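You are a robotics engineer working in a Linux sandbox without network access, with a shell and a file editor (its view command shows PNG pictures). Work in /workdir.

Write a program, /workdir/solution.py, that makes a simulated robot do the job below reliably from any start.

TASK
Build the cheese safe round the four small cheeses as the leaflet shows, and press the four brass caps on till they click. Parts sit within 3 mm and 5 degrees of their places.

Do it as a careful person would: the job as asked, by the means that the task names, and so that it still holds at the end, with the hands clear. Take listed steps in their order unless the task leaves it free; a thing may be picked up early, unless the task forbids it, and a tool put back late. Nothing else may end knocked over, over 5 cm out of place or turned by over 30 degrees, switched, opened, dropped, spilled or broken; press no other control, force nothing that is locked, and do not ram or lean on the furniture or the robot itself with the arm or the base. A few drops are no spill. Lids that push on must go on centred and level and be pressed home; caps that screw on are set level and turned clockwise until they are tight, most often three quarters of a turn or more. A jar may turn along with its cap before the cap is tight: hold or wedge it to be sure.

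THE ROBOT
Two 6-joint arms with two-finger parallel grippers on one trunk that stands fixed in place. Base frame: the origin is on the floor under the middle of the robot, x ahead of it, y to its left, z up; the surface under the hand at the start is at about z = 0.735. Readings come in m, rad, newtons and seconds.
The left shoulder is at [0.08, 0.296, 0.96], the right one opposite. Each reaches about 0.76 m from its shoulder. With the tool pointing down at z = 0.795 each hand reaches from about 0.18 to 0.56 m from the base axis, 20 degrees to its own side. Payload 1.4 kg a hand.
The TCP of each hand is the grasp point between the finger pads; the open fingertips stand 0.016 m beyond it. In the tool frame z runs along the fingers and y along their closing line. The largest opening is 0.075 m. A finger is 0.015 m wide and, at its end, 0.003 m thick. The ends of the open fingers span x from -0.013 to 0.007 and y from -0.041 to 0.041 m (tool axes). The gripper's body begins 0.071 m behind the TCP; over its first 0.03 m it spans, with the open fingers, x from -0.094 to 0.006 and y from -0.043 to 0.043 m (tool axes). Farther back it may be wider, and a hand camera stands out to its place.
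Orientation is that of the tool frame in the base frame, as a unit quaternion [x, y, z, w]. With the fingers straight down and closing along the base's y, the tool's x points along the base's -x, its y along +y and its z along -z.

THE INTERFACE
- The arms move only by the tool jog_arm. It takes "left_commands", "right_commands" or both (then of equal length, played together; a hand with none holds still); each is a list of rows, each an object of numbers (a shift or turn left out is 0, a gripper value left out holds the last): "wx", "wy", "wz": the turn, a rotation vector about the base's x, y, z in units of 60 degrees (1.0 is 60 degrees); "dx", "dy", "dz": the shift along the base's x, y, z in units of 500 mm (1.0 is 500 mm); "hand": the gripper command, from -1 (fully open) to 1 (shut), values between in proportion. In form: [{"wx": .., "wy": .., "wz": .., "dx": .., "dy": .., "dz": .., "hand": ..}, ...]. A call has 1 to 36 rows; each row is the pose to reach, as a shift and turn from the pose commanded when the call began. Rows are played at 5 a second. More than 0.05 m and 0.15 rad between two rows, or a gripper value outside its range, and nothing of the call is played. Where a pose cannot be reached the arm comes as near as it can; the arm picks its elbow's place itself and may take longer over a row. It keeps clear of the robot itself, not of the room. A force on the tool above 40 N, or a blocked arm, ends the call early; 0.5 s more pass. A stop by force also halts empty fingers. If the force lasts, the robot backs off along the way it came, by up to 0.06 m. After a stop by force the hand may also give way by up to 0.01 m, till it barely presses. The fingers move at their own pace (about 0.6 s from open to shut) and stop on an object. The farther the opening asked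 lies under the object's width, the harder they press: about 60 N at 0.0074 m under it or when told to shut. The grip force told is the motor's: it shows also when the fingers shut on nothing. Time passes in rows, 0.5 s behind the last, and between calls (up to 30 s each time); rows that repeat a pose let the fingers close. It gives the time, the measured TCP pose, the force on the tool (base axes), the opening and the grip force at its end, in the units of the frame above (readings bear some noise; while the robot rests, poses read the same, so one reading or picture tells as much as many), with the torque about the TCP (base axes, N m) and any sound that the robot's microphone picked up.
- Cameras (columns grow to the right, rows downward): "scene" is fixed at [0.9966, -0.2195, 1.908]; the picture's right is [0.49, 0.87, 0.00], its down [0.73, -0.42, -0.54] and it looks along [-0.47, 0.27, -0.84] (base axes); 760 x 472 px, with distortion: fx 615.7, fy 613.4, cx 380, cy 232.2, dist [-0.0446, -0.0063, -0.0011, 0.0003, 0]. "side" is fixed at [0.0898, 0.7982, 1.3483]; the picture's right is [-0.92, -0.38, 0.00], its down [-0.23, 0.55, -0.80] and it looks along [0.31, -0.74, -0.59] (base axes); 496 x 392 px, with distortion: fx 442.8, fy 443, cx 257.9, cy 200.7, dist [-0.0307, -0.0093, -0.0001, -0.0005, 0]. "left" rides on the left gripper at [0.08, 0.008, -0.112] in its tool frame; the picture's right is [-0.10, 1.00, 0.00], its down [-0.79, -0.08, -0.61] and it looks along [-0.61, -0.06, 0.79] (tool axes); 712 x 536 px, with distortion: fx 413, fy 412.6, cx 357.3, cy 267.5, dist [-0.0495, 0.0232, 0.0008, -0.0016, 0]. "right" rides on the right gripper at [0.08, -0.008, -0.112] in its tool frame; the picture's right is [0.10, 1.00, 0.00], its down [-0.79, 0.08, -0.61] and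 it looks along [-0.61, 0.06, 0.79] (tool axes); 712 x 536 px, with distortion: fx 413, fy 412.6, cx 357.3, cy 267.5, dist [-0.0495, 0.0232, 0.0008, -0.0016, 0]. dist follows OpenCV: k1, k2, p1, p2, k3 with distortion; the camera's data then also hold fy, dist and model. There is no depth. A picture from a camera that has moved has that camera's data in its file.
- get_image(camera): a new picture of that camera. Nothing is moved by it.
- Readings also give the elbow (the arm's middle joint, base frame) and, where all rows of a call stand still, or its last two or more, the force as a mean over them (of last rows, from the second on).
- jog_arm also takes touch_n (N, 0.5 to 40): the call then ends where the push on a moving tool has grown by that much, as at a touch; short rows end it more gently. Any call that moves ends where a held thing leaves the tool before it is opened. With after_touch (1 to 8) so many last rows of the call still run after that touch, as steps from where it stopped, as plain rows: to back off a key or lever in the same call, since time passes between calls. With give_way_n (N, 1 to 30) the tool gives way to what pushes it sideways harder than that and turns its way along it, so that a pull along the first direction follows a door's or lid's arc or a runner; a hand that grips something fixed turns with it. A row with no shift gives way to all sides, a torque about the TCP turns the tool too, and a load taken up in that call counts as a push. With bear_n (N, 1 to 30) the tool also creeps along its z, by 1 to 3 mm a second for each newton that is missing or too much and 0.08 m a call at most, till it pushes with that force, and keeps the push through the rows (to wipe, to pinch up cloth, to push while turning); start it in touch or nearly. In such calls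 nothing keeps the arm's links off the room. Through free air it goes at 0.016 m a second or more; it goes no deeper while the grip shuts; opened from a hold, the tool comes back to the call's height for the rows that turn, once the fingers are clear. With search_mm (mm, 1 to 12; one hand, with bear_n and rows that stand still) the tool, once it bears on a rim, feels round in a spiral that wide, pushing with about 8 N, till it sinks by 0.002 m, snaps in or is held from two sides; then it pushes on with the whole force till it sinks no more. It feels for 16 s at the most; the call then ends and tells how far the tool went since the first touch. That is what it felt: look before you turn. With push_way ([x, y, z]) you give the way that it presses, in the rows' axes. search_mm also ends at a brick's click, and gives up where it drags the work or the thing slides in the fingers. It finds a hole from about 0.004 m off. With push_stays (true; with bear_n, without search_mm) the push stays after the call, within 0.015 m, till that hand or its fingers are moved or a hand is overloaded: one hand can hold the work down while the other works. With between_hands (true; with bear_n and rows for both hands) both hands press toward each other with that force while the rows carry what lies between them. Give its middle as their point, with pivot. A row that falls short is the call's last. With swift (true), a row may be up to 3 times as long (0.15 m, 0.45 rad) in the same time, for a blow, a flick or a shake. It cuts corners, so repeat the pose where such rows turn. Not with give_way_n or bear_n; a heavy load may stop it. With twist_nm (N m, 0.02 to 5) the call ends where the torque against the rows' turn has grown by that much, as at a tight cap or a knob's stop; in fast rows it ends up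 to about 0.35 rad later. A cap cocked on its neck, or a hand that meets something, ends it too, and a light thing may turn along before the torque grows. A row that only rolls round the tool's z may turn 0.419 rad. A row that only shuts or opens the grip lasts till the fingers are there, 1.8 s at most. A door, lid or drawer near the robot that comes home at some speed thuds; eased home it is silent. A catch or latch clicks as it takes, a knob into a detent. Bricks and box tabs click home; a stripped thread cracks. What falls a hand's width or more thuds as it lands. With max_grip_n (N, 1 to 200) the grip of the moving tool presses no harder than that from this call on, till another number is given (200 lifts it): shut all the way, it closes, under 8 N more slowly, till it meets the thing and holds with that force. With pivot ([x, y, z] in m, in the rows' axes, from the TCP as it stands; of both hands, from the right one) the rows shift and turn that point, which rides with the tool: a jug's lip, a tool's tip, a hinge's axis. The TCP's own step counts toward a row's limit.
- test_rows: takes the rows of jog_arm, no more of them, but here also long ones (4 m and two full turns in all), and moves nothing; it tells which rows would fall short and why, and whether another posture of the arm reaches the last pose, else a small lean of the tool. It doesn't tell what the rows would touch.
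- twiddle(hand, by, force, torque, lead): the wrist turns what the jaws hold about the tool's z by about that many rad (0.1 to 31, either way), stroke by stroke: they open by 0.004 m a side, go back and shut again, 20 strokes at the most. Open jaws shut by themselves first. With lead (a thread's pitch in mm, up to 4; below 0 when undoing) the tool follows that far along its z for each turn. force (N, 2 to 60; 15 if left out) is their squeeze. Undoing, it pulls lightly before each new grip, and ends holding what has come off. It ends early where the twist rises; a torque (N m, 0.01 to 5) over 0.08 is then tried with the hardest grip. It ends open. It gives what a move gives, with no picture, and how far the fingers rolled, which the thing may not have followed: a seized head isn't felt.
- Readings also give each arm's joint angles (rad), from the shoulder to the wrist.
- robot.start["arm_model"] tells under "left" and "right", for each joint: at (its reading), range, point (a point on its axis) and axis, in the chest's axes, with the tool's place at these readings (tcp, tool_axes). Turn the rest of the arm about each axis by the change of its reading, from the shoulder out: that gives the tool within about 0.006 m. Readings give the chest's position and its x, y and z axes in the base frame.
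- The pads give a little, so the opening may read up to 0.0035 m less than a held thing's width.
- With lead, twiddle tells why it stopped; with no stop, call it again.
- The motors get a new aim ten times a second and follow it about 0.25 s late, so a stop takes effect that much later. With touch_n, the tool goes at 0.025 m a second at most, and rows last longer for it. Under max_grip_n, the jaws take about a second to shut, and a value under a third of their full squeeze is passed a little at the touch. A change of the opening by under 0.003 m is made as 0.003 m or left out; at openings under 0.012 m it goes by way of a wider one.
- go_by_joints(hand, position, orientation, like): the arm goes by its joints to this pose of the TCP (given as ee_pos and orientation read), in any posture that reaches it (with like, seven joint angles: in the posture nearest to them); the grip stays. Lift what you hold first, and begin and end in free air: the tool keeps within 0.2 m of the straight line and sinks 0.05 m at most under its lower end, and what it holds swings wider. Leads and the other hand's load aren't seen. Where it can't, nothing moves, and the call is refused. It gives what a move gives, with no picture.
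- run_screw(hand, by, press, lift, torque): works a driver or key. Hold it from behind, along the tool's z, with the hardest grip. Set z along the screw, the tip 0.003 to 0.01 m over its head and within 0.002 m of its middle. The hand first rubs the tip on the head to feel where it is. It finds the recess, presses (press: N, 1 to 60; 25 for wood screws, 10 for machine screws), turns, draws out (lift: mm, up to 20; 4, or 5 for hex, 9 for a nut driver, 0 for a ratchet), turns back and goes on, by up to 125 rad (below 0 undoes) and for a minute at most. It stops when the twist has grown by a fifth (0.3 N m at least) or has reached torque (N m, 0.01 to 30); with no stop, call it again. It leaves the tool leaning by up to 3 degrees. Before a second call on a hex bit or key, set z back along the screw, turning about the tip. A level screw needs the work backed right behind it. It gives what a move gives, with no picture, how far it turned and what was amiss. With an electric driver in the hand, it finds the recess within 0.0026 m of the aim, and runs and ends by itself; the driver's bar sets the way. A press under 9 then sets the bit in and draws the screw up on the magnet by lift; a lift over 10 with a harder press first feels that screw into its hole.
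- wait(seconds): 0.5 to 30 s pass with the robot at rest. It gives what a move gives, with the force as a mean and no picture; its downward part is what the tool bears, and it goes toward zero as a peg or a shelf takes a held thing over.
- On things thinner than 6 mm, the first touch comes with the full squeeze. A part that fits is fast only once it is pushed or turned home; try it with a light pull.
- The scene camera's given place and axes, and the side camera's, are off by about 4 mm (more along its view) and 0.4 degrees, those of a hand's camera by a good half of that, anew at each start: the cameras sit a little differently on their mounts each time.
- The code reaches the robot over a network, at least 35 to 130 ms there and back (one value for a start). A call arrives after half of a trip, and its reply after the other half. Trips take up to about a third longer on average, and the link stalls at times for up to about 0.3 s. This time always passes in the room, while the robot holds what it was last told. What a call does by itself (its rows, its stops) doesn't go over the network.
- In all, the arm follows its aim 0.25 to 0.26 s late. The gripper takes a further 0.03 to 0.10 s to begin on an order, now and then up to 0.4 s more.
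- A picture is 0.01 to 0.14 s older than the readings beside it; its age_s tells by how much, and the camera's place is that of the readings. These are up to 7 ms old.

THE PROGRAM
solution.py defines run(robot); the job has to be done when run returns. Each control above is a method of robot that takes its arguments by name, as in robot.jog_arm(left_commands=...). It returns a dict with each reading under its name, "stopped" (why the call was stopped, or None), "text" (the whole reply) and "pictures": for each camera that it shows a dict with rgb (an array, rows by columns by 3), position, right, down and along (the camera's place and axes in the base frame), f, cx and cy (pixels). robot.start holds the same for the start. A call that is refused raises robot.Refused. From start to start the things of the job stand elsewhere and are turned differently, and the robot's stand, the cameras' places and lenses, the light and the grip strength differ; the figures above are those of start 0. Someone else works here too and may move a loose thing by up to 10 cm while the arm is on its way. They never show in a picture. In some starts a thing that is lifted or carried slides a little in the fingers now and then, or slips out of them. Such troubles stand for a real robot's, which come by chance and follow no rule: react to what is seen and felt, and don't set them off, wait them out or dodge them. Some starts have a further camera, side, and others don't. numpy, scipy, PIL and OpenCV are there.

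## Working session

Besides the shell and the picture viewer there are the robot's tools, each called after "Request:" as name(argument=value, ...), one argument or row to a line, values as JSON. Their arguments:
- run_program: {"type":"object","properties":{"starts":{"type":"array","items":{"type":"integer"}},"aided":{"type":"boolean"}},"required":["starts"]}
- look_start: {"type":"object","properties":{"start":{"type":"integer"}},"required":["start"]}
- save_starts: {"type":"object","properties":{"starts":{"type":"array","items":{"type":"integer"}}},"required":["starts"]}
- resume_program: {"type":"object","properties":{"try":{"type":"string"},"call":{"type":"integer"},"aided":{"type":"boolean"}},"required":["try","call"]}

Start 0 reads:
clock: 0.0
left_ee_pos: [0.3188, 0.2333, 0.9599]
left_orientation: [0.0, 1.0, -0.005, 0.003]
left_wrist_force: [0.3, 0.3, -0.3]
left_moment: [0.0, -0.02, 0.0]
left_opening: 0.075
left_grasp_force: 0.1
left_joint angles: [0.211, 0.14, 0.0, 1.756, 1.239, 1.562, 0.213]
left_elbow: [0.1151, 0.2878, 1.2209]
right_ee_pos: [0.2728, -0.0294, 0.9591]
right_orientation: [0.0, 1.0, 0.0, 0.004]
right_wrist_force: [0.7, 0.4, 0.1]
right_moment: [-0.02, 0.0, 0.0]
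right_opening: 0.075
right_grasp_force: 0.0
right_joint angles: [0.813, 0.387, 0.0, 1.443, 1.307, 1.576, 0.813]
right_elbow: [0.1421, -0.2129, 1.2041]
chest position: [-0.0001, 0.0, 0.9598]
chest axes: [[1.0, 0.0, 0.0], [0.0, 1.0, 0.0], [0.0, 0.0, 1.0]]
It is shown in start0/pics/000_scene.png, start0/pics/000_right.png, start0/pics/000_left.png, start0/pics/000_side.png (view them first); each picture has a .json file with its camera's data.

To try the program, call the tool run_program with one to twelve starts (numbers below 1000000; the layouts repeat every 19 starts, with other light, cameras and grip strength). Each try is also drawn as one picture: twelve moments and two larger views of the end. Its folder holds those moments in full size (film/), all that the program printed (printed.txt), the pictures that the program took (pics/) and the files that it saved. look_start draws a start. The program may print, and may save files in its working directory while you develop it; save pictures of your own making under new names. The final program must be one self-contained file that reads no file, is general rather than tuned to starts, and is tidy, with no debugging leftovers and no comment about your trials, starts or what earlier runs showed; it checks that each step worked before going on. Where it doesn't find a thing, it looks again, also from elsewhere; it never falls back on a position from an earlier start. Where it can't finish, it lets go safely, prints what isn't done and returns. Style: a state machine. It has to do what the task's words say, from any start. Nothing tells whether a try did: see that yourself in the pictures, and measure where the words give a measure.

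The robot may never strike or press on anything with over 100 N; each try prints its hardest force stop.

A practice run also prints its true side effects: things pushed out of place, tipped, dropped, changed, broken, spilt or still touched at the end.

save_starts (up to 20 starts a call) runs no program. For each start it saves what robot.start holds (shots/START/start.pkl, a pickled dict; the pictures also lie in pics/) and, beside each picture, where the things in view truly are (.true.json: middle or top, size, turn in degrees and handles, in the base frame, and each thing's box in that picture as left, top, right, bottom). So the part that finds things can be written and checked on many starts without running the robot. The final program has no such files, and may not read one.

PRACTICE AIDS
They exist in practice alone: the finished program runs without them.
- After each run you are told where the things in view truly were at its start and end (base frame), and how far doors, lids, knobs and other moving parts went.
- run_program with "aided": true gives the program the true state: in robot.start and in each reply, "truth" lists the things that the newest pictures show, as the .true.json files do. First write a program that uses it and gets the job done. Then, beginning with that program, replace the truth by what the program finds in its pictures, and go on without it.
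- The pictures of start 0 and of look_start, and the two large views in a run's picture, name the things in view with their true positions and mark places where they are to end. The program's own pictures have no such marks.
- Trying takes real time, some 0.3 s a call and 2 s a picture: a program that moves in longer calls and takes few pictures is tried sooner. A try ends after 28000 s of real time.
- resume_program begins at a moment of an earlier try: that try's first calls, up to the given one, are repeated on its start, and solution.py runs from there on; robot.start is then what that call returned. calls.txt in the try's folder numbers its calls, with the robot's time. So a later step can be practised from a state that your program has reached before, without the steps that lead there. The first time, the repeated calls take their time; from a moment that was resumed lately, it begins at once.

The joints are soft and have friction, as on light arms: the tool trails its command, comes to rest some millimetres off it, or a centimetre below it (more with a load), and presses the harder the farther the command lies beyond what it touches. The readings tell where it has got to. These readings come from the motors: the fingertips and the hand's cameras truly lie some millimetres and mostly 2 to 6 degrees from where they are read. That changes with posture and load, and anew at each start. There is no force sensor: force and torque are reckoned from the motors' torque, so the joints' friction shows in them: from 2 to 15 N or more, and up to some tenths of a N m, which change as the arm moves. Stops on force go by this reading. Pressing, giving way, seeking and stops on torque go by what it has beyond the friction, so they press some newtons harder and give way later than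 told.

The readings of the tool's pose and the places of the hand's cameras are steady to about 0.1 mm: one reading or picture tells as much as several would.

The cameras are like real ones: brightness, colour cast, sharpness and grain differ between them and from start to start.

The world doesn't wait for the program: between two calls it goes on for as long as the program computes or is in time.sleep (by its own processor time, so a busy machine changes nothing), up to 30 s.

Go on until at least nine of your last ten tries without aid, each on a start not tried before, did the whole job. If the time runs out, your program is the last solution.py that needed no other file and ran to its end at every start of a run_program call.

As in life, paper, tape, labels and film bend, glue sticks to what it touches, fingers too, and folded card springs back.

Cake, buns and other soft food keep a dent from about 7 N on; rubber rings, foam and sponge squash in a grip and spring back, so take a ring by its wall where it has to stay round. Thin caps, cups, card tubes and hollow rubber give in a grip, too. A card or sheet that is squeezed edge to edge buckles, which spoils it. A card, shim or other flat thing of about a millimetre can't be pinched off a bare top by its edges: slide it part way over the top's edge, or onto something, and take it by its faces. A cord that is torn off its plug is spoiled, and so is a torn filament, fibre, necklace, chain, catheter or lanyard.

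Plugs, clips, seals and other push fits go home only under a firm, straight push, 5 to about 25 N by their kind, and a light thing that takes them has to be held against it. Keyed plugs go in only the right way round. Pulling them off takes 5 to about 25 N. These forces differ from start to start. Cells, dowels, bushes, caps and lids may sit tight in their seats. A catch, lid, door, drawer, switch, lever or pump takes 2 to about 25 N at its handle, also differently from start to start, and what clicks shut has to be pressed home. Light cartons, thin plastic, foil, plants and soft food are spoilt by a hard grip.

```bash
cd /workdir; ls -laR . | head -60; cat start0/pics/*.json | head -150; nproc; free -g; python3 -c "import cv2, scipy, numpy; print(cv2.__version__, scipy.__version__, numpy.__version__)"; pip list 2>/dev/null
```

```text
.:
total 16
drwxr-xr-x  4 agent agent 4096 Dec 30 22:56 .
drwxr-xr-x 22 root  root  4096 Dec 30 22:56 ..
drwxr-xr-x  2 agent agent 4096 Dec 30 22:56 pics
drwxr-xr-x  3 agent agent 4096 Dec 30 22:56 start0

./pics:
total 8
drwxr-xr-x 2 agent agent 4096 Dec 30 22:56 .
drwxr-xr-x 4 agent agent 4096 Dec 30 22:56 ..

./start0:
total 12
drwxr-xr-x 3 agent agent 4096 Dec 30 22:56 .
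drwxr-xr-x 4 agent agent 4096 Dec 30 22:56 ..
drwxr-xr-x 2 agent agent 4096 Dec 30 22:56 pics

./start0/pics:
total 2140
drwxr-xr-x 2 agent agent   4096 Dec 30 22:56 .
drwxr-xr-x 3 agent agent   4096 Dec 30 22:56 ..
-rw-r--r-- 1 agent agent    277 Jan  1  1970 000_left.json
-rw-r--r-- 1 agent agent 601582 Jan  1  1970 000_left.png
-rw-r--r-- 1 agent agent    277 Jan  1  1970 000_right.json
-rw-r--r-- 1 agent agent 566683 Jan  1  1970 000_right.png
-rw-r--r-- 1 agent agent    276 Jan  1  1970 000_scene.json
-rw-r--r-- 1 agent agent 653465 Jan  1  1970 000_scene.png
-rw-r--r-- 1 agent agent    279 Jan  1  1970 000_side.json
-rw-r--r-- 1 agent agent 338288 Jan  1  1970 000_side.png
{"position": [0.2385, 0.2414, 1.0705], "right": [0.0966, 0.9953, -0.0084], "down": [0.7838, -0.0708, 0.617], "along": [0.6135, -0.0662, -0.787], "f": 413.0, "cx": 357.3, "cy": 267.5, "fy": 412.6, "dist": [-0.0495, 0.0232, 0.0008, -0.0016, 0], "model": "radial", "age_s": 0.027}{"position": [0.1917, -0.0376, 1.0704], "right": [-0.0986, 0.9952, 0.0004], "down": [0.7823, 0.0772, 0.6181], "along": [0.6151, 0.0613, -0.786], "f": 413.0, "cx": 357.3, "cy": 267.5, "fy": 412.6, "dist": [-0.0495, 0.0232, 0.0008, -0.0016, 0], "model": "radial", "age_s": 0.027}{"position": [0.9966, -0.2195, 1.908], "right": [0.4933, 0.8699, 0.0], "down": [0.7328, -0.4156, -0.5389], "along": [-0.4687, 0.2658, -0.8424], "f": 615.7, "cx": 380.0, "cy": 232.2, "fy": 613.4, "dist": [-0.0446, -0.0063, -0.0011, 0.0003, 0], "model": "radial", "age_s": 0.03}{"position": [0.0898, 0.7982, 1.3483], "right": [-0.923, -0.3847, 0.0], "down": [-0.2288, 0.5489, -0.8039], "along": [0.3093, -0.7421, -0.5947], "f": 442.8, "cx": 257.9, "cy": 200.7, "fy": 443.0, "dist": [-0.0307, -0.0093, -0.0001, -0.0005, 0], "model": "radial", "age_s": 0.044}2
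               total        used        free      shared  buff/cache   available
Mem:               3           0           3           0           0           3
Swap:              0           0           0
4.12.0 1.16.1 2.3.5
```

View /workdir/start0/pics/000_scene.png

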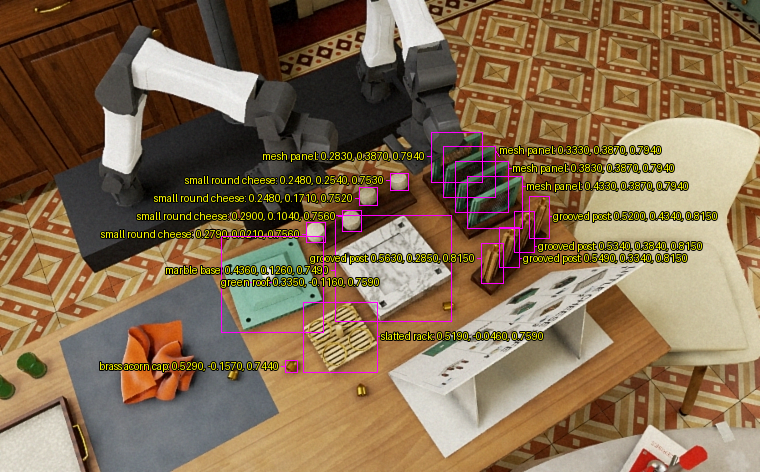

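View /workdir/start0/pics/000_right.png

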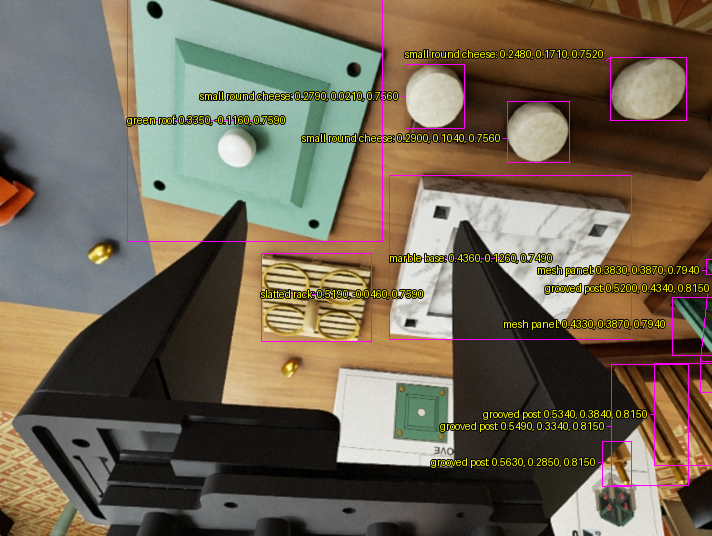

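View /workdir/start0/pics/000_left.png

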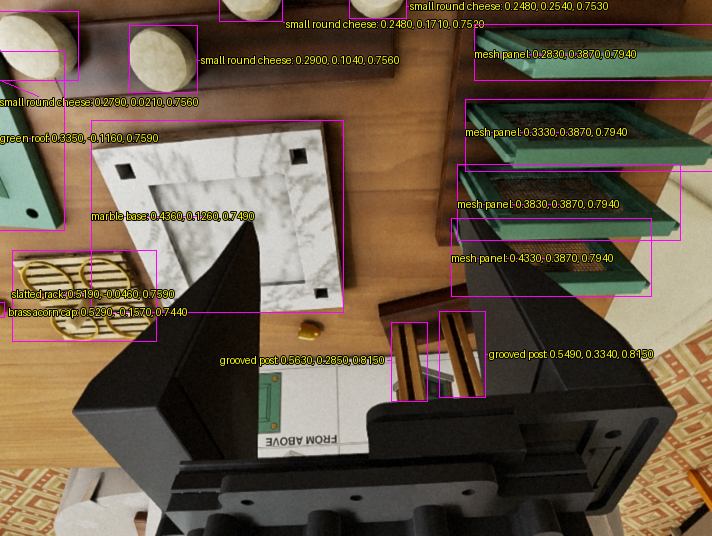

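View /workdir/start0/pics/000_side.png

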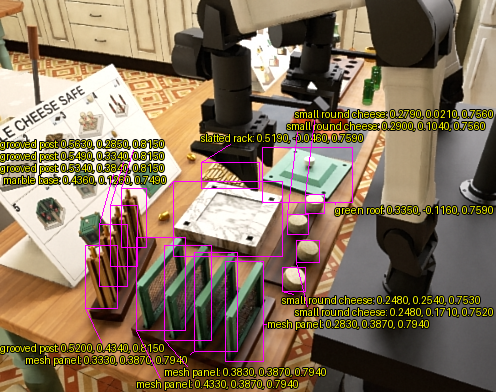

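Request:
save_starts(
  starts=[0,1,2,3,4,5,6,7,8,9,10,11,12,13,14,15,16,17,18],
)

```text
shots/0: start.pkl, pics/000_scene.true.json, pics/000_right.true.json, pics/000_left.true.json, pics/000_side.true.json
shots/1: start.pkl, pics/000_scene.true.json, pics/000_right.true.json, pics/000_left.true.json, pics/000_side.true.json
shots/2: start.pkl, pics/000_scene.true.json, pics/000_right.true.json, pics/000_left.true.json, pics/000_side.true.json
shots/3: start.pkl, pics/000_scene.true.json, pics/000_right.true.json, pics/000_left.true.json, pics/000_side.true.json
shots/4: start.pkl, pics/000_scene.true.json, pics/000_right.true.json, pics/000_left.true.json, pics/000_side.true.json
shots/5: start.pkl, pics/000_scene.true.json, pics/000_right.true.json, pics/000_left.true.json, pics/000_side.true.json
shots/6: start.pkl, pics/000_scene.true.json, pics/000_right.true.json, pics/000_left.true.json, pics/000_side.true.json
shots/7: start.pkl, pics/000_scene.true.json, pics/000_right.true.json, pics/000_left.true.json, pics/000_side.true.json
shots/8: start.pkl, pics/000_scene.true.json, pics/000_right.true.json, pics/000_left.true.json, pics/000_side.true.json
shots/9: start.pkl, pics/000_scene.true.json, pics/000_right.true.json, pics/000_left.true.json, pics/000_side.true.json
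shots/10: start.pkl, pics/000_scene.true.json, pics/000_right.true.json, pics/000_left.true.json, pics/000_side.true.json
shots/11: start.pkl, pics/000_scene.true.json, pics/000_right.true.json, pics/000_left.true.json, pics/000_side.true.json
shots/12: start.pkl, pics/000_scene.true.json, pics/000_right.true.json, pics/000_left.true.json, pics/000_side.true.json
shots/13: start.pkl, pics/000_scene.true.json, pics/000_right.true.json, pics/000_left.true.json, pics/000_side.true.json
shots/14: start.pkl, pics/000_scene.true.json, pics/000_right.true.json, pics/000_left.true.json, pics/000_side.true.json
shots/15: start.pkl, pics/000_scene.true.json, pics/000_right.true.json, pics/000_left.true.json, pics/000_side.true.json
shots/16: start.pkl, pics/000_scene.true.json, pics/000_right.true.json, pics/000_left.true.json, pics/000_side.true.json
shots/17: start.pkl, pics/000_scene.true.json, pics/000_right.true.json, pics/000_left.true.json, pics/000_side.true.json
shots/18: start.pkl, pics/000_scene.true.json, pics/000_right.true.json, pics/000_left.true.json, pics/000_side.true.json
```

```bash
cd /workdir; ls -R shots/0 shots/1; cat shots/0/pics/000_scene.true.json; echo; python3 -c "
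import pickle
s=pickle.load(open('shots/0/start.pkl','rb'))
for k,v in s.items():
    if k=='pictures':
        for c,p in v.items(): print(c,{a:(b if a!='rgb' else b.shape) for a,b in p.items()})
    else: print(k,':',v)
"
```

```text
shots/0:
pics
start.pkl

shots/0/pics:
000_left.json
000_left.png
000_left.true.json
000_right.json
000_right.png
000_right.true.json
000_scene.json
000_scene.png
000_scene.true.json
000_side.json
000_side.png
000_side.true.json

shots/1:
pics
start.pkl

shots/1/pics:
000_left.json
000_left.png
000_left.true.json
000_right.json
000_right.png
000_right.true.json
000_scene.json
000_scene.png
000_scene.true.json
000_side.json
000_side.png
000_side.true.json
{"time_s": 0.0, "things": [{"name": "marble base", "centre": [0.436, 0.126, 0.749], "size": [0.18, 0.18, 0.028], "yaw": -87.0, "tilt": 0, "foot_top_z": [0.735, 0.763], "box": [335, 215, 451, 321]}, {"name": "grooved post", "centre": [0.52, 0.434, 0.815], "size": [0.022, 0.022, 0.148], "yaw": -74.0, "tilt": 0, "foot_top_z": [0.741, 0.889], "box": [529, 196, 549, 238]}, {"name": "grooved post", "centre": [0.534, 0.384, 0.815], "size": [0.022, 0.022, 0.148], "yaw": -74.0, "tilt": 0, "foot_top_z": [0.741, 0.889], "box": [514, 211, 534, 252]}, {"name": "grooved post", "centre": [0.549, 0.334, 0.815], "size": [0.022, 0.022, 0.148], "yaw": -74.0, "tilt": 0, "foot_top_z": [0.741, 0.889], "box": [499, 227, 519, 267]}, {"name": "grooved post", "centre": [0.563, 0.285, 0.815], "size": [0.022, 0.022, 0.148], "yaw": -74.0, "tilt": 0, "foot_top_z": [0.741, 0.889], "box": [481, 243, 503, 283]}, {"name": "slatted rack", "centre": [0.519, -0.046, 0.759], "size": [0.111, 0.111, 0.049], "yaw": 92.0, "tilt": 0, "foot_top_z": [0.735, 0.784], "box": [303, 302, 377, 372]}, {"name": "small round cheese", "centre":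 [0.248, 0.254, 0.753], "size": [0.041, 0.04, 0.026], "yaw": -24.0, "tilt": 19, "foot_top_z": [0.732, 0.774], "box": [390, 173, 408, 190]}, {"name": "small round cheese", "centre": [0.248, 0.171, 0.752], "size": [0.041, 0.04, 0.026], "yaw": 14.0, "tilt": 17, "foot_top_z": [0.733, 0.772], "box": [359, 187, 377, 205]}, {"name": "small round cheese", "centre": [0.29, 0.104, 0.756], "size": [0.041, 0.04, 0.026], "yaw": 52.0, "tilt": 0, "foot_top_z": [0.743, 0.769], "box": [342, 210, 361, 231]}, {"name": "small round cheese", "centre": [0.279, 0.021, 0.756], "size": [0.041, 0.04, 0.026], "yaw": 78.0, "tilt": 0, "foot_top_z": [0.743, 0.769], "box": [306, 222, 325, 242]}, {"name": "mesh panel", "centre": [0.283, 0.387, 0.794], "size": [0.127, 0.012, 0.109], "yaw": -90.0, "tilt": 0, "foot_top_z": [0.74, 0.849], "box": [431, 132, 482, 182]}, {"name": "mesh panel", "centre": [0.333, 0.387, 0.794], "size": [0.127, 0.012, 0.109], "yaw": -90.0, "tilt": 0, "foot_top_z": [0.74, 0.849], "box": [443, 146, 495, 197]}, {"name": "mesh panel", "centre": [0.383, 0.387, 0.794], "size": [0.127, 0.012, 0.109], "yaw": -90.0, "tilt": 0, "foot_top_z": [0.74, 0.849], "box": [455, 161, 508, 212]}, {"name": "mesh panel", "centre": [0.433, 0.387, 0.794], "size": [0.127, 0.012, 0.109], "yaw": -90.0, "tilt": 0, "foot_top_z": [0.74, 0.849], "box": [467, 176, 522, 228]}, {"name": "green roof", "centre": [0.335, -0.116, 0.759], "size": [0.172, 0.172, 0.049], "yaw": -97.0, "tilt": 0, "foot_top_z": [0.735, 0.784], "box": [221, 236, 323, 332]}, {"name": "brass acorn cap", "centre": [0.529, -0.157, 0.744], "size": [0.018, 0.018, 0.024], "yaw": 120.0, "tilt": 90, "foot_top_z": [0.735, 0.753], "box": [285, 360, 297, 372]}]}
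stopped : None
text : clock: 0.0
left_ee_pos: [0.3188, 0.2333, 0.9599]
left_orientation: [0.0, 1.0, -0.005, 0.003]
left_wrist_force: [0.3, 0.3, -0.3]
left_moment: [0.0, -0.02, 0.0]
left_opening: 0.075
left_grasp_force: 0.1
left_joint angles: [0.211, 0.14, 0.0, 1.756, 1.239, 1.562, 0.213]
left_elbow: [0.1151, 0.2878, 1.2209]
right_ee_pos: [0.2728, -0.0294, 0.9591]
right_orientation: [0.0, 1.0, 0.0, 0.004]
right_wrist_force: [0.7, 0.4, 0.1]
right_moment: [-0.02, 0.0, 0.0]
right_opening: 0.075
right_grasp_force: 0.0
right_joint angles: [0.813, 0.387, 0.0, 1.443, 1.307, 1.576, 0.813]
right_elbow: [0.1421, -0.2129, 1.2041]
chest position: [-0.0001, 0.0, 0.9598]
chest axes: [[1.0, 0.0, 0.0], [0.0, 1.0, 0.0], [0.0, 0.0, 1.0]]
clock : 0.0
left_ee_pos : [0.3188, 0.2333, 0.9599]
left_orientation : [0.0, 1.0, -0.005, 0.003]
left_wrist_force : [0.3, 0.3, -0.3]
left_moment : [0.0, -0.02, 0.0]
left_opening : 0.075
left_grasp_force : 0.1
left_joint angles : [0.211, 0.14, 0.0, 1.756, 1.239, 1.562, 0.213]
left_elbow : [0.1151, 0.2878, 1.2209]
right_ee_pos : [0.2728, -0.0294, 0.9591]
right_orientation : [0.0, 1.0, 0.0, 0.004]
right_wrist_force : [0.7, 0.4, 0.1]
right_moment : [-0.02, 0.0, 0.0]
right_opening : 0.075
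right_grasp_force : 0.0
right_joint angles : [0.813, 0.387, 0.0, 1.443, 1.307, 1.576, 0.813]
right_elbow : [0.1421, -0.2129, 1.2041]
chest position : [-0.0001, 0.0, 0.9598]
chest axes : [[1.0, 0.0, 0.0], [0.0, 1.0, 0.0], [0.0, 0.0, 1.0]]
scene {'position': array([ 0.9966, -0.2195,  1.908 ]), 'right': array([0.4933, 0.8699, 0.    ]), 'down': array([ 0.7328, -0.4156, -0.5389]), 'along': array([-0.4687,  0.2658, -0.8424]), 'f': 615.7, 'cx': 380.0, 'cy': 232.2, 'fy': 613.4, 'dist': array([-0.0446, -0.0063, -0.0011,  0.0003,  0.    ]), 'model': 'radial', 'age_s': 0.03, 'rgb': (472, 760, 3)}
right {'position': array([ 0.1917, -0.0376,  1.0704]), 'right': array([-9.860e-02,  9.952e-01,  4.000e-04]), 'down': array([0.7823, 0.0772, 0.6181]), 'along': array([ 0.6151,  0.0613, -0.786 ]), 'f': 413.0, 'cx': 357.3, 'cy': 267.5, 'fy': 412.6, 'dist': array([-0.0495,  0.0232,  0.0008, -0.0016,  0.    ]), 'model': 'radial', 'age_s': 0.027, 'rgb': (536, 712, 3)}
left {'position': array([0.2385, 0.2414, 1.0705]), 'right': array([ 0.0966,  0.9953, -0.0084]), 'down': array([ 0.7838, -0.0708,  0.617 ]), 'along': array([ 0.6135, -0.0662, -0.787 ]), 'f': 413.0, 'cx': 357.3, 'cy': 267.5, 'fy': 412.6, 'dist': array([-0.0495,  0.0232,  0.0008, -0.0016,  0.    ]), 'model': 'radial', 'age_s': 0.027, 'rgb': (536, 712, 3)}
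side {'position': array([0.0898, 0.7982, 1.3483]), 'right': array([-0.923 , -0.3847,  0.    ]), 'down': array([-0.2288,  0.5489, -0.8039]), 'along': array([ 0.3093, -0.7421, -0.5947]), 'f': 442.8, 'cx': 257.9, 'cy': 200.7, 'fy': 443.0, 'dist': array([-0.0307, -0.0093, -0.0001, -0.0005,  0.    ]), 'model': 'radial', 'age_s': 0.044, 'rgb': (392, 496, 3)}
arm_model : {'left': {'at': [0.21188, 0.13963, 0.0, 1.75493, 1.23953, 1.56224, 0.21241], 'range': [[-2.58309, 3.01942], [-1.53589, 2.05949], [0.0, 0.0], [0.03491, 3.05433], [-1.53589, 1.53589], [0.03491, 3.10669], [-2.05949, 2.05949]], 'point': [[0.06, 0.3, -0.0409], [0.0795, 0.2958, 0.0], [0.0795, 0.2958, 0.0], [0.1155, 0.288, 0.2614], [0.3612, 0.2352, 0.2404], [0.4004, 0.2268, 0.1667], [0.362, 0.2348, 0.1311]], 'axis': [[0.0, 0.0, -1.0], [0.2103, 0.9776, 0.0], [0.0, 0.0, 0.0], [0.2103, 0.9776, 0.0], [0.2103, 0.9776, 0.0], [0.9776, -0.2102, 0.0075], [-0.0055, 0.0099, 0.9999]], 'slides': [False, False, False, False, False, False, False], 'tcp': [0.3187, 0.2334, -0.0002], 'tool_axes': [[-1.0, -0.0005, -0.0055], [-0.0004, 1.0, -0.0099], [0.0055, -0.0099, -0.9999]]}, 'right': {'at': [0.8142, 0.38711, 0.0, 1.44286, 1.30655, 1.57621, 0.81332], 'range': [[-2.58309, 3.01942], [-1.53589, 2.05949], [0.0, 0.0], [0.03491, 3.05433], [-1.53589, 1.53589], [0.03491, 3.10669], [-2.05949, 2.05949]], 'point': [[0.06, -0.3, -0.0409], [0.0737, -0.2854, 0.0], [0.0737, -0.2854, 0.0], [0.1421, -0.213, 0.2445], [0.3153, -0.0296, 0.2397], [0.3426, -0.0006, 0.1659], [0.3158, -0.0293, 0.1304]], 'axis': [[0.0, 0.0, 1.0], [-0.7271, 0.6865, 0.0], [0.0, 0.0, 0.0], [-0.7271, 0.6865, 0.0], [-0.7271, 0.6865, 0.0], [-0.6865, -0.7271, -0.0051], [0.0074, 0.0, -1.0]], 'slides': [False, False, False, False, False, False, False], 'tcp': [0.2728, -0.0294, -0.0009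], 'tool_axes': [[-1.0, -0.0008, -0.0074], [-0.0008, 1.0, 0.0], [0.0074, 0.0, -1.0]]}}
```

```bash
cd /workdir; python3 -c "
import json,glob,pickle
for i in range(19):
    th={}
    for f in sorted(glob.glob(f'shots/{i}/pics/*.true.json')):
        for t in json.load(open(f))['things']:
            th[(t['name'],tuple(t['centre']))]=t
    s=pickle.load(open(f'shots/{i}/start.pkl','rb'))
    print('==',i,list(s['pictures']),s['left_ee_pos'],s['right_ee_pos'],s['chest position'], s['pictures']['scene']['position'], s['pictures']['scene']['f'])
    names=sorted(set(k[0] for k in th))
    for n in names:
        print('  ',n,[ (t['centre'],t['yaw'],t['tilt']) for k,t in th.items() if k[0]==n], set(tuple(t['size']) for k,t in th.items() if k[0]==n))
"
```

```text
== 0 ['scene', 'right', 'left', 'side'] [0.3188, 0.2333, 0.9599] [0.2728, -0.0294, 0.9591] [-0.0001, 0.0, 0.9598] [ 0.9966 -0.2195  1.908 ] 615.7
   brass acorn cap [([0.529, -0.157, 0.744], 120.0, 90)] {(0.018, 0.018, 0.024)}
   green roof [([0.335, -0.116, 0.759], -97.0, 0)] {(0.172, 0.172, 0.049)}
   grooved post [([0.52, 0.434, 0.815], -74.0, 0), ([0.534, 0.384, 0.815], -74.0, 0), ([0.549, 0.334, 0.815], -74.0, 0), ([0.563, 0.285, 0.815], -74.0, 0)] {(0.022, 0.022, 0.148)}
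   marble base [([0.436, 0.126, 0.749], -87.0, 0)] {(0.18, 0.18, 0.028)}
   mesh panel [([0.283, 0.387, 0.794], -90.0, 0), ([0.333, 0.387, 0.794], -90.0, 0), ([0.383, 0.387, 0.794], -90.0, 0), ([0.433, 0.387, 0.794], -90.0, 0)] {(0.127, 0.012, 0.109)}
   slatted rack [([0.519, -0.046, 0.759], 92.0, 0)] {(0.111, 0.111, 0.049)}
   small round cheese [([0.248, 0.254, 0.753], -24.0, 19), ([0.248, 0.171, 0.752], 14.0, 17), ([0.29, 0.104, 0.756], 52.0, 0), ([0.279, 0.021, 0.756], 78.0, 0)] {(0.041, 0.04, 0.026)}
== 1 ['scene', 'right', 'left', 'side'] [0.2697, 0.5807, 0.9607] [0.326, -0.0815, 0.9592] [0.0, -0.0, 0.96] [ 1.035  -0.2631  1.4623] 472.7
   brass acorn cap [([0.58, -0.053, 0.744], 95.0, 90)] {(0.018, 0.018, 0.024)}
   green roof [([0.325, -0.205, 0.759], -92.0, 0)] {(0.172, 0.172, 0.049)}
   grooved post [([0.526, 0.342, 0.815], -91.0, 0), ([0.525, 0.29, 0.815], -91.0, 0), ([0.524, 0.238, 0.815], -91.0, 0), ([0.523, 0.186, 0.815], -91.0, 0)] {(0.022, 0.022, 0.148)}
   marble base [([0.435, 0.042, 0.749], -91.0, 0)] {(0.18, 0.18, 0.028)}
   mesh panel [([0.299, 0.28, 0.794], -91.0, 0), ([0.348, 0.279, 0.794], -91.0, 0), ([0.398, 0.277, 0.794], -91.0, 0), ([0.448, 0.276, 0.794], -91.0, 0)] {(0.127, 0.012, 0.109)}
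   slatted rack [([0.505, -0.149, 0.759], -95.0, 0)] {(0.111, 0.111, 0.049)}
   small round cheese [([0.283, 0.152, 0.756], 168.0, 0), ([0.264, 0.089, 0.756], -21.0, 0), ([0.262, 0.019, 0.756], 49.0, 0), ([0.261, -0.051, 0.756], 119.0, 0)] {(0.041, 0.04, 0.026)}
== 2 ['scene', 'right', 'left', 'side'] [0.3626, 0.2484, 0.9595] [0.2996, -0.3982, 0.9563] [-0.0002, 0.0002, 0.9599] [0.0943 1.0456 1.5789] 615.7
   brass acorn cap [([0.28, -0.028, 0.744], -12.0, 90)] {(0.018, 0.018, 0.024)}
   green roof [([0.398, -0.249, 0.759], -16.0, 0)] {(0.172, 0.172, 0.049)}
   grooved post [([0.578, 0.414, 0.815], -90.0, 0), ([0.579, 0.362, 0.815], -90.0, 0), ([0.579, 0.31, 0.815], -90.0, 0), ([0.579, 0.258, 0.815], -90.0, 0)] {(0.022, 0.022, 0.148)}
   marble base [([0.481, 0.113, 0.749], -84.0, 0)] {(0.18, 0.18, 0.028)}
   mesh panel [([0.353, 0.338, 0.794], -90.0, 0), ([0.403, 0.338, 0.794], -90.0, 0), ([0.453, 0.338, 0.794], -90.0, 0), ([0.503, 0.338, 0.794], -90.0, 0)] {(0.127, 0.012, 0.109)}
   slatted rack [([0.583, -0.072, 0.759], -86.0, 0)] {(0.111, 0.111, 0.049)}
   small round cheese [([0.629, 0.196, 0.748], 81.0, 0), ([0.29, 0.213, 0.752], 36.0, 17), ([0.33, 0.062, 0.756], 50.0, 0), ([0.326, -0.088, 0.748], -2.0, 0)] {(0.041, 0.04, 0.026)}
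== 3 ['scene', 'right', 'left', 'side'] [0.3018, 0.2556, 1.0263] [0.2682, -0.0584, 0.9971] [0.0, 0.0, 0.9602] [ 0.9252 -0.3648  1.5488] 512.6
   brass acorn cap [([0.36, -0.129, 0.744], 23.0, 90)] {(0.018, 0.018, 0.024)}
   green roof [([0.408, -0.308, 0.759], 89.0, 0)] {(0.172, 0.172, 0.049)}
   grooved post [([0.613, 0.35, 0.815], -93.0, 0), ([0.611, 0.298, 0.815], -93.0, 0), ([0.608, 0.246, 0.815], -93.0, 0), ([0.606, 0.194, 0.815], -93.0, 0)] {(0.022, 0.022, 0.148)}
   marble base [([0.482, 0.047, 0.749], -90.0, 0)] {(0.18, 0.18, 0.028)}
   mesh panel [([0.333, 0.287, 0.794], -90.0, 0), ([0.383, 0.287, 0.794], -90.0, 0), ([0.433, 0.287, 0.794], -90.0, 0), ([0.483, 0.287, 0.794], -90.0, 0)] {(0.127, 0.012, 0.109)}
   slatted rack [([0.571, -0.136, 0.759], -90.0, 0)] {(0.111, 0.111, 0.049)}
   small round cheese [([0.353, 0.105, 0.756], -151.0, 0), ([0.44, 0.175, 0.748], -174.0, 0), ([0.305, 0.174, 0.756], 83.0, 0), ([0.33, -0.058, 0.756], 120.0, 0)] {(0.041, 0.04, 0.026)}
== 4 ['scene', 'right', 'left', 'side'] [0.2528, 0.3012, 0.9947] [0.2736, -0.0227, 0.959] [0.0001, 0.0001, 0.96] [ 1.1744 -0.1763  1.8449] 615.7
   brass acorn cap [([0.451, -0.205, 0.744], 53.0, 90)] {(0.018, 0.018, 0.024)}
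   green roof [([0.326, -0.112, 0.759], -88.0, 0)] {(0.172, 0.172, 0.049)}
   grooved post [([0.528, 0.425, 0.815], -75.0, 0), ([0.541, 0.375, 0.815], -75.0, 0), ([0.554, 0.324, 0.815], -75.0, 0), ([0.567, 0.274, 0.815], -75.0, 0)] {(0.022, 0.022, 0.148)}
   marble base [([0.457, 0.133, 0.749], -94.0, 0)] {(0.18, 0.18, 0.028)}
   mesh panel [([0.283, 0.387, 0.794], -90.0, 0), ([0.333, 0.387, 0.794], -90.0, 0), ([0.383, 0.387, 0.794], -90.0, 0), ([0.433, 0.387, 0.794], -90.0, 0)] {(0.127, 0.012, 0.109)}
   slatted rack [([0.519, -0.052, 0.759], -82.0, 0)] {(0.111, 0.111, 0.049)}
   small round cheese [([0.433, 0.275, 0.748], -5.0, 0), ([0.29, 0.185, 0.756], -28.0, 0), ([0.269, 0.122, 0.756], -28.0, 0), ([0.291, 0.044, 0.756], -49.0, 0)] {(0.041, 0.04, 0.026)}
== 5 ['scene', 'right', 'left', 'side'] [0.2389, 0.4866, 0.9933] [0.317, -0.11, 0.9606] [0.0001, 0.0, 0.9599] [ 0.9332 -0.1388  1.6235] 457.0
   brass acorn cap [([0.48, -0.094, 0.744], -61.0, 90)] {(0.018, 0.018, 0.024)}
   green roof [([0.402, -0.231, 0.759], -12.0, 0)] {(0.172, 0.172, 0.049)}
   grooved post [([0.575, 0.365, 0.815], -90.0, 0), ([0.575, 0.313, 0.815], -90.0, 0), ([0.575, 0.261, 0.815], -90.0, 0), ([0.575, 0.209, 0.815], -90.0, 0)] {(0.022, 0.022, 0.148)}
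   marble base [([0.496, 0.057, 0.749], 69.0, 0)] {(0.18, 0.18, 0.028)}
   mesh panel [([0.333, 0.287, 0.794], -90.0, 0), ([0.383, 0.287, 0.794], -90.0, 0), ([0.433, 0.287, 0.794], -90.0, 0), ([0.483, 0.287, 0.794], -90.0, 0)] {(0.127, 0.012, 0.109)}
   slatted rack [([0.575, -0.138, 0.759], -90.0, 0)] {(0.111, 0.111, 0.049)}
   small round cheese [([0.282, 0.174, 0.753], -96.0, 18), ([0.321, 0.087, 0.756], -20.0, 0), ([0.321, 0.017, 0.756], 50.0, 0), ([0.321, -0.053, 0.756], 120.0, 0)] {(0.041, 0.04, 0.026)}
== 6 ['scene', 'right', 'left', 'side'] [0.2498, 0.4798, 0.9818] [0.3078, -0.1298, 0.9595] [-0.0, 0.0, 0.9599] [ 1.157  -0.2815  1.421 ] 538.3
   brass acorn cap [([0.572, -0.295, 0.744], 28.0, 90)] {(0.018, 0.018, 0.024)}
   green roof [([0.379, -0.264, 0.759], 114.0, 0)] {(0.172, 0.172, 0.049)}
   grooved post [([0.549, 0.362, 0.815], -89.0, 0), ([0.551, 0.31, 0.815], -89.0, 0), ([0.552, 0.258, 0.815], -89.0, 0), ([0.553, 0.206, 0.815], -89.0, 0)] {(0.022, 0.022, 0.148)}
   marble base [([0.486, 0.067, 0.749], -91.0, 0)] {(0.18, 0.18, 0.028)}
   mesh panel [([0.329, 0.273, 0.794], -89.0, 0), ([0.379, 0.274, 0.794], -89.0, 0), ([0.429, 0.275, 0.794], -89.0, 0), ([0.479, 0.276, 0.794], -89.0, 0)] {(0.127, 0.012, 0.109)}
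   slatted rack [([0.58, -0.174, 0.759], -89.0, 0)] {(0.111, 0.111, 0.049)}
   small round cheese [([0.647, 0.106, 0.748], -107.0, 0), ([0.309, 0.123, 0.753], 12.0, 19), ([0.421, -0.109, 0.748], -12.0, 0), ([0.343, -0.092, 0.753], 47.0, 22)] {(0.041, 0.04, 0.026)}
== 7 ['scene', 'right', 'left', 'side'] [0.2219, 0.5012, 0.9622] [0.3254, -0.085, 0.9583] [-0.0001, -0.0001, 0.96] [0.079  0.5023 1.6807] 615.7
   brass acorn cap [([0.752, -0.213, 0.744], -3.0, 90)] {(0.018, 0.018, 0.024)}
   green roof [([0.4, -0.229, 0.759], -85.0, 0)] {(0.172, 0.172, 0.049)}
   grooved post [([0.611, 0.403, 0.815], -97.0, 0), ([0.604, 0.352, 0.815], -97.0, 0), ([0.598, 0.3, 0.815], -97.0, 0), ([0.591, 0.249, 0.815], -97.0, 0)] {(0.022, 0.022, 0.148)}
   marble base [([0.484, 0.112, 0.749], -88.0, 0)] {(0.18, 0.18, 0.028)}
   mesh panel [([0.34, 0.336, 0.794], -91.0, 0), ([0.39, 0.335, 0.794], -91.0, 0), ([0.44, 0.334, 0.794], -91.0, 0), ([0.49, 0.334, 0.794], -91.0, 0)] {(0.127, 0.012, 0.109)}
   slatted rack [([0.591, -0.087, 0.759], 176.0, 0)] {(0.111, 0.111, 0.049)}
   small round cheese [([0.286, 0.198, 0.748], -15.0, 0), ([0.342, 0.092, 0.756], -21.0, 0), ([0.342, 0.022, 0.756], 49.0, 0), ([0.414, -0.049, 0.748], -64.0, 0)] {(0.041, 0.04, 0.026)}
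== 8 ['scene', 'right', 'left', 'side'] [0.3379, 0.2064, 0.9604] [0.2707, -0.0474, 0.9861] [0.0002, 0.0, 0.9602] [ 1.1071 -0.1256  1.4791] 489.4
   brass acorn cap [([0.663, -0.016, 0.744], 51.0, 90)] {(0.018, 0.018, 0.024)}
   green roof [([0.399, -0.273, 0.759], -10.0, 0)] {(0.172, 0.172, 0.049)}
   grooved post [([0.568, 0.346, 0.815], -91.0, 0), ([0.567, 0.294, 0.815], -91.0, 0), ([0.565, 0.242, 0.815], -91.0, 0), ([0.564, 0.19, 0.815], -91.0, 0)] {(0.022, 0.022, 0.148)}
   marble base [([0.497, 0.056, 0.749], 94.0, 0)] {(0.18, 0.18, 0.028)}
   mesh panel [([0.314, 0.289, 0.794], -89.0, 0), ([0.364, 0.29, 0.794], -89.0, 0), ([0.414, 0.291, 0.794], -89.0, 0), ([0.464, 0.292, 0.794], -89.0, 0)] {(0.127, 0.012, 0.109)}
   slatted rack [([0.592, -0.167, 0.759], -100.0, 0)] {(0.111, 0.111, 0.049)}
   small round cheese [([0.343, 0.164, 0.756], -96.0, 0), ([0.335, 0.094, 0.756], -26.0, 0), ([0.363, 0.021, 0.753], -117.0, 22), ([0.303, -0.076, 0.753], 149.0, 22)] {(0.041, 0.04, 0.026)}
== 9 ['scene', 'right', 'left', 'side'] [0.2186, 0.5083, 0.9862] [0.2944, -0.4125, 0.9582] [-0.0, -0.0, 0.9601] [ 0.1128 -0.459   1.6709] 613.6
   brass acorn cap [([0.481, -0.023, 0.744], 19.0, 90)] {(0.018, 0.018, 0.024)}
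   green roof [([0.407, -0.167, 0.759], -2.0, 0)] {(0.172, 0.172, 0.049)}
   grooved post [([0.575, 0.415, 0.815], -90.0, 0), ([0.575, 0.363, 0.815], -90.0, 0), ([0.575, 0.311, 0.815], -90.0, 0), ([0.575, 0.259, 0.815], -90.0, 0)] {(0.022, 0.022, 0.148)}
   marble base [([0.487, 0.122, 0.749], -89.0, 0)] {(0.18, 0.18, 0.028)}
   mesh panel [([0.353, 0.319, 0.794], -90.0, 0), ([0.403, 0.32, 0.794], -90.0, 0), ([0.453, 0.32, 0.794], -90.0, 0), ([0.503, 0.32, 0.794], -90.0, 0)] {(0.127, 0.012, 0.109)}
   slatted rack [([0.589, -0.059, 0.759], -106.0, 0)] {(0.111, 0.111, 0.049)}
   small round cheese [([0.319, 0.192, 0.756], -87.0, 0), ([0.344, 0.124, 0.756], 120.0, 0), ([0.326, 0.053, 0.756], 53.0, 0), ([0.315, -0.02, 0.756], 108.0, 0)] {(0.041, 0.04, 0.026)}
== 10 ['scene', 'right', 'left', 'side'] [0.3291, 0.218, 0.9595] [0.2766, -0.445, 0.9837] [0.0, -0.0001, 0.9598] [0.747  0.6468 1.3489] 572.3
   brass acorn cap [([0.228, -0.127, 0.744], -156.0, 90)] {(0.018, 0.018, 0.024)}
   green roof [([0.35, -0.19, 0.759], -90.0, 0)] {(0.172, 0.172, 0.049)}
   grooved post [([0.527, 0.359, 0.815], -88.0, 0), ([0.528, 0.307, 0.815], -88.0, 0), ([0.53, 0.255, 0.815], -88.0, 0), ([0.532, 0.203, 0.815], -88.0, 0)] {(0.022, 0.022, 0.148)}
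   marble base [([0.432, 0.037, 0.749], -95.0, 0)] {(0.18, 0.18, 0.028)}
   mesh panel [([0.283, 0.287, 0.794], -90.0, 0), ([0.333, 0.287, 0.794], -90.0, 0), ([0.383, 0.287, 0.794], -90.0, 0), ([0.433, 0.287, 0.794], -90.0, 0)] {(0.127, 0.012, 0.109)}
   slatted rack [([0.513, -0.167, 0.759], -95.0, 0)] {(0.111, 0.111, 0.049)}
   small round cheese [([0.351, 0.173, 0.748], -6.0, 0), ([0.28, 0.082, 0.756], -20.0, 0), ([0.28, 0.012, 0.756], 50.0, 0), ([0.28, -0.058, 0.756], 120.0, 0)] {(0.041, 0.04, 0.026)}
== 11 ['scene', 'right', 'left', 'side'] [0.2762, 0.5758, 0.9601] [0.2706, -0.0307, 0.9977] [0.0, 0.0, 0.9599] [ 0.7229 -0.3732  1.5819] 456.3
   brass acorn cap [([0.54, -0.21, 0.744], 87.0, 90)] {(0.018, 0.018, 0.024)}
   green roof [([0.388, -0.186, 0.759], -87.0, 0)] {(0.172, 0.172, 0.049)}
   grooved post [([0.591, 0.386, 0.815], -74.0, 0), ([0.605, 0.336, 0.815], -74.0, 0), ([0.619, 0.286, 0.815], -74.0, 0), ([0.632, 0.236, 0.815], -74.0, 0)] {(0.022, 0.022, 0.148)}
   marble base [([0.482, 0.097, 0.749], -90.0, 0)] {(0.18, 0.18, 0.028)}
   mesh panel [([0.333, 0.337, 0.794], -90.0, 0), ([0.383, 0.337, 0.794], -90.0, 0), ([0.433, 0.337, 0.794], -90.0, 0), ([0.483, 0.337, 0.794], -90.0, 0)] {(0.127, 0.012, 0.109)}
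   slatted rack [([0.565, -0.095, 0.759], -81.0, 0)] {(0.111, 0.111, 0.049)}
   small round cheese [([0.339, 0.218, 0.756], -29.0, 0), ([0.316, 0.145, 0.756], 153.0, 0), ([0.307, 0.06, 0.756], 76.0, 0), ([0.326, -0.009, 0.756], 118.0, 0)] {(0.041, 0.04, 0.026)}
== 12 ['scene', 'right', 'left', 'side'] [0.2782, 0.1844, 1.0113] [0.3116, -0.109, 0.96] [-0.0001, -0.0001, 0.9602] [-0.0779  0.9796  1.5135] 615.7
   brass acorn cap [([0.33, -0.12, 0.744], 76.0, 90)] {(0.018, 0.018, 0.024)}
   green roof [([0.321, -0.26, 0.759], 173.0, 0)] {(0.172, 0.172, 0.049)}
   grooved post [([0.547, 0.356, 0.815], -91.0, 0), ([0.545, 0.304, 0.815], -91.0, 0), ([0.544, 0.252, 0.815], -91.0, 0), ([0.543, 0.2, 0.815], -91.0, 0)] {(0.022, 0.022, 0.148)}
   marble base [([0.436, 0.056, 0.749], -89.0, 0)] {(0.18, 0.18, 0.028)}
   mesh panel [([0.278, 0.279, 0.794], -86.0, 0), ([0.328, 0.282, 0.794], -86.0, 0), ([0.378, 0.286, 0.794], -86.0, 0), ([0.428, 0.289, 0.794], -86.0, 0)] {(0.127, 0.012, 0.109)}
   slatted rack [([0.539, -0.139, 0.759], -173.0, 0)] {(0.111, 0.111, 0.049)}
   small round cheese [([0.265, 0.16, 0.756], 165.0, 0), ([0.417, -0.105, 0.748], 165.0, 0), ([0.243, -0.126, 0.748], -82.0, 0), ([0.28, -0.058, 0.756], 120.0, 0)] {(0.041, 0.04, 0.026)}
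== 13 ['scene', 'right', 'left', 'side'] [0.3688, 0.2018, 0.959] [0.2806, -0.4335, 0.9907] [0.0002, -0.0001, 0.9601] [ 1.1169 -0.2994  1.4508] 488.9
   brass acorn cap [([0.732, -0.327, 0.744], 89.0, 90)] {(0.018, 0.018, 0.024)}
   green roof [([0.445, -0.203, 0.759], -90.0, 0)] {(0.172, 0.172, 0.049)}
   grooved post [([0.634, 0.36, 0.815], -94.0, 0), ([0.631, 0.308, 0.815], -94.0, 0), ([0.627, 0.257, 0.815], -94.0, 0), ([0.624, 0.205, 0.815], -94.0, 0)] {(0.022, 0.022, 0.148)}
   marble base [([0.548, 0.055, 0.749], -106.0, 0)] {(0.18, 0.18, 0.028)}
   mesh panel [([0.372, 0.27, 0.794], -88.0, 0), ([0.422, 0.272, 0.794], -88.0, 0), ([0.472, 0.274, 0.794], -88.0, 0), ([0.522, 0.276, 0.794], -88.0, 0)] {(0.127, 0.012, 0.109)}
   slatted rack [([0.624, -0.151, 0.759], -7.0, 0)] {(0.111, 0.111, 0.049)}
   small round cheese [([0.38, 0.152, 0.756], -90.0, 0), ([0.38, 0.082, 0.756], -20.0, 0), ([0.38, 0.012, 0.756], 50.0, 0), ([0.342, -0.07, 0.753], -135.0, 19)] {(0.041, 0.04, 0.026)}
== 14 ['scene', 'right', 'left', 'side'] [0.3124, 0.2418, 1.0248] [0.3028, -0.3914, 0.9565] [-0.0, -0.0001, 0.9601] [0.0128 1.0674 1.5323] 615.7
   brass acorn cap [([0.572, 0.243, 0.744], 69.0, 90)] {(0.018, 0.018, 0.024)}
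   green roof [([0.329, -0.183, 0.759], -95.0, 0)] {(0.172, 0.172, 0.049)}
   grooved post [([0.534, 0.454, 0.815], -80.0, 0), ([0.544, 0.403, 0.815], -80.0, 0), ([0.553, 0.351, 0.815], -80.0, 0), ([0.563, 0.3, 0.815], -80.0, 0)] {(0.022, 0.022, 0.148)}
   marble base [([0.42, 0.149, 0.749], -93.0, 0)] {(0.18, 0.18, 0.028)}
   mesh panel [([0.289, 0.386, 0.794], -90.0, 0), ([0.339, 0.386, 0.794], -90.0, 0), ([0.389, 0.387, 0.794], -90.0, 0), ([0.439, 0.387, 0.794], -90.0, 0)] {(0.127, 0.012, 0.109)}
   slatted rack [([0.583, -0.197, 0.759], -8.0, 0)] {(0.111, 0.111, 0.049)}
   small round cheese [([0.268, 0.259, 0.756], -87.0, 0), ([0.277, -0.035, 0.748], 162.0, 0), ([0.516, -0.029, 0.748], 136.0, 0), ([0.274, 0.094, 0.756], 136.0, 0)] {(0.041, 0.04, 0.026)}
== 15 ['scene', 'right', 'left', 'side'] [0.3147, 0.2366, 0.9883] [0.2832, -0.4303, 0.9572] [0.0, -0.0001, 0.9601] [ 0.4766 -0.9379  1.7866] 615.7
   brass acorn cap [([0.553, -0.271, 0.744], 18.0, 90)] {(0.018, 0.018, 0.024)}
   green roof [([0.418, -0.229, 0.759], -90.0, 0)] {(0.172, 0.172, 0.049)}
   grooved post [([0.627, 0.361, 0.815], -96.0, 0), ([0.621, 0.309, 0.815], -96.0, 0), ([0.616, 0.257, 0.815], -96.0, 0), ([0.61, 0.206, 0.815], -96.0, 0)] {(0.022, 0.022, 0.148)}
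   marble base [([0.524, 0.069, 0.749], -90.0, 0)] {(0.18, 0.18, 0.028)}
   mesh panel [([0.385, 0.281, 0.794], -94.0, 0), ([0.435, 0.277, 0.794], -94.0, 0), ([0.485, 0.273, 0.794], -94.0, 0), ([0.535, 0.27, 0.794], -94.0, 0)] {(0.127, 0.012, 0.109)}
   slatted rack [([0.662, -0.16, 0.759], 99.0, 0)] {(0.111, 0.111, 0.049)}
   small round cheese [([0.364, 0.129, 0.756], -87.0, 0), ([0.67, 0.037, 0.748], -121.0, 0), ([0.334, -0.004, 0.753], 156.0, 21), ([0.467, -0.093, 0.748], -153.0, 0)] {(0.041, 0.04, 0.026)}
== 16 ['scene', 'right', 'left', 'side'] [0.2786, 0.4373, 0.9596] [0.2434, -0.4859, 0.9834] [-0.0002, 0.0001, 0.9601] [0.0973 0.4045 1.709 ] 611.9
   brass acorn cap [([0.59, -0.246, 0.744], -174.0, 90)] {(0.018, 0.018, 0.024)}
   green roof [([0.381, -0.356, 0.759], 180.0, 0)] {(0.172, 0.172, 0.049)}
   grooved post [([0.595, 0.259, 0.815], -80.0, 0), ([0.604, 0.207, 0.815], -80.0, 0), ([0.613, 0.156, 0.815], -80.0, 0), ([0.621, 0.105, 0.815], -80.0, 0)] {(0.022, 0.022, 0.148)}
   marble base [([0.516, -0.07, 0.749], 160.0, 0)] {(0.18, 0.18, 0.028)}
   mesh panel [([0.353, 0.241, 0.794], -90.0, 0), ([0.403, 0.241, 0.794], -90.0, 0), ([0.453, 0.241, 0.794], -90.0, 0), ([0.503, 0.24, 0.794], -90.0, 0)] {(0.127, 0.012, 0.109)}
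   slatted rack [([0.766, -0.311, 0.759], -81.0, 0)] {(0.111, 0.111, 0.049)}
   small round cheese [([0.333, 0.112, 0.756], 91.0, 0), ([0.35, 0.029, 0.756], -24.0, 0), ([0.442, -0.226, 0.748], 105.0, 0), ([0.309, -0.075, 0.753], -61.0, 23)] {(0.041, 0.04, 0.026)}
== 17 ['scene', 'right', 'left', 'side'] [0.3727, 0.2795, 0.9586] [0.2857, -0.4294, 0.9946] [0.0, 0.0, 0.9599] [0.8805 0.5779 1.3439] 594.4
   brass acorn cap [([0.6, -0.105, 0.744], 157.0, 90)] {(0.018, 0.018, 0.024)}
   green roof [([0.332, -0.291, 0.759], 171.0, 0)] {(0.172, 0.172, 0.049)}
   grooved post [([0.551, 0.363, 0.815], -91.0, 0), ([0.55, 0.311, 0.815], -91.0, 0), ([0.549, 0.259, 0.815], -91.0, 0), ([0.548, 0.207, 0.815], -91.0, 0)] {(0.022, 0.022, 0.148)}
   marble base [([0.439, 0.068, 0.749], -91.0, 0)] {(0.18, 0.18, 0.028)}
   mesh panel [([0.274, 0.291, 0.794], -94.0, 0), ([0.324, 0.288, 0.794], -94.0, 0), ([0.374, 0.284, 0.794], -94.0, 0), ([0.424, 0.281, 0.794], -94.0, 0)] {(0.127, 0.012, 0.109)}
   slatted rack [([0.504, -0.108, 0.759], -84.0, 0)] {(0.111, 0.111, 0.049)}
   small round cheese [([0.606, 0.111, 0.748], 159.0, 0), ([0.235, 0.133, 0.752], -168.0, 18), ([0.398, -0.124, 0.748], 144.0, 0), ([0.259, -0.083, 0.756], 117.0, 0)] {(0.041, 0.04, 0.026)}
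== 18 ['scene', 'right', 'left', 'side'] [0.3027, 0.5498, 0.9608] [0.3142, -0.1112, 0.9592] [-0.0, -0.0, 0.96] [0.5454 0.6497 1.6611] 615.7
   brass acorn cap [([0.319, -0.116, 0.744], -88.0, 90)] {(0.018, 0.018, 0.024)}
   green roof [([0.394, -0.28, 0.759], 175.0, 0)] {(0.172, 0.172, 0.049)}
   grooved post [([0.61, 0.346, 0.815], -87.0, 0), ([0.613, 0.295, 0.815], -87.0, 0), ([0.616, 0.243, 0.815], -87.0, 0), ([0.62, 0.191, 0.815], -87.0, 0)] {(0.022, 0.022, 0.148)}
   marble base [([0.484, 0.037, 0.749], -86.0, 0)] {(0.18, 0.18, 0.028)}
   mesh panel [([0.324, 0.283, 0.794], -92.0, 0), ([0.374, 0.281, 0.794], -92.0, 0), ([0.424, 0.28, 0.794], -92.0, 0), ([0.474, 0.278, 0.794], -92.0, 0)] {(0.127, 0.012, 0.109)}
   slatted rack [([0.573, -0.144, 0.759], -100.0, 0)] {(0.111, 0.111, 0.049)}
   small round cheese [([0.33, 0.152, 0.756], -90.0, 0), ([0.33, 0.082, 0.756], -20.0, 0), ([0.33, 0.012, 0.756], 50.0, 0), ([0.451, -0.131, 0.748], -35.0, 0)] {(0.041, 0.04, 0.026)}
```

```bash
cd /workdir; mkdir -p v; python3 -c "
import pickle,cv2,numpy as np
ims=[pickle.load(open(f'shots/{i}/start.pkl','rb'))['pictures']['scene']['rgb'] for i in range(19)]
print([i.shape for i in ims])
ims=[cv2.resize(i,(760,472)) for i in ims]
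for k in range(3):
    g=ims[k*6:k*6+6]
    cv2.imwrite(f'v/scenes{k}.png',np.vstack([np.hstack(g[0:2]),np.hstack(g[2:4]),np.hstack(g[4:6])])[:,:,::-1])
"
```

```text
[(472, 760, 3), (472, 760, 3), (472, 760, 3), (472, 760, 3), (472, 760, 3), (472, 760, 3), (472, 760, 3), (472, 760, 3), (472, 760, 3), (472, 760, 3), (472, 760, 3), (472, 760, 3), (472, 760, 3), (472, 760, 3), (472, 760, 3), (472, 760, 3), (472, 760, 3), (472, 760, 3), (472, 760, 3)]
```

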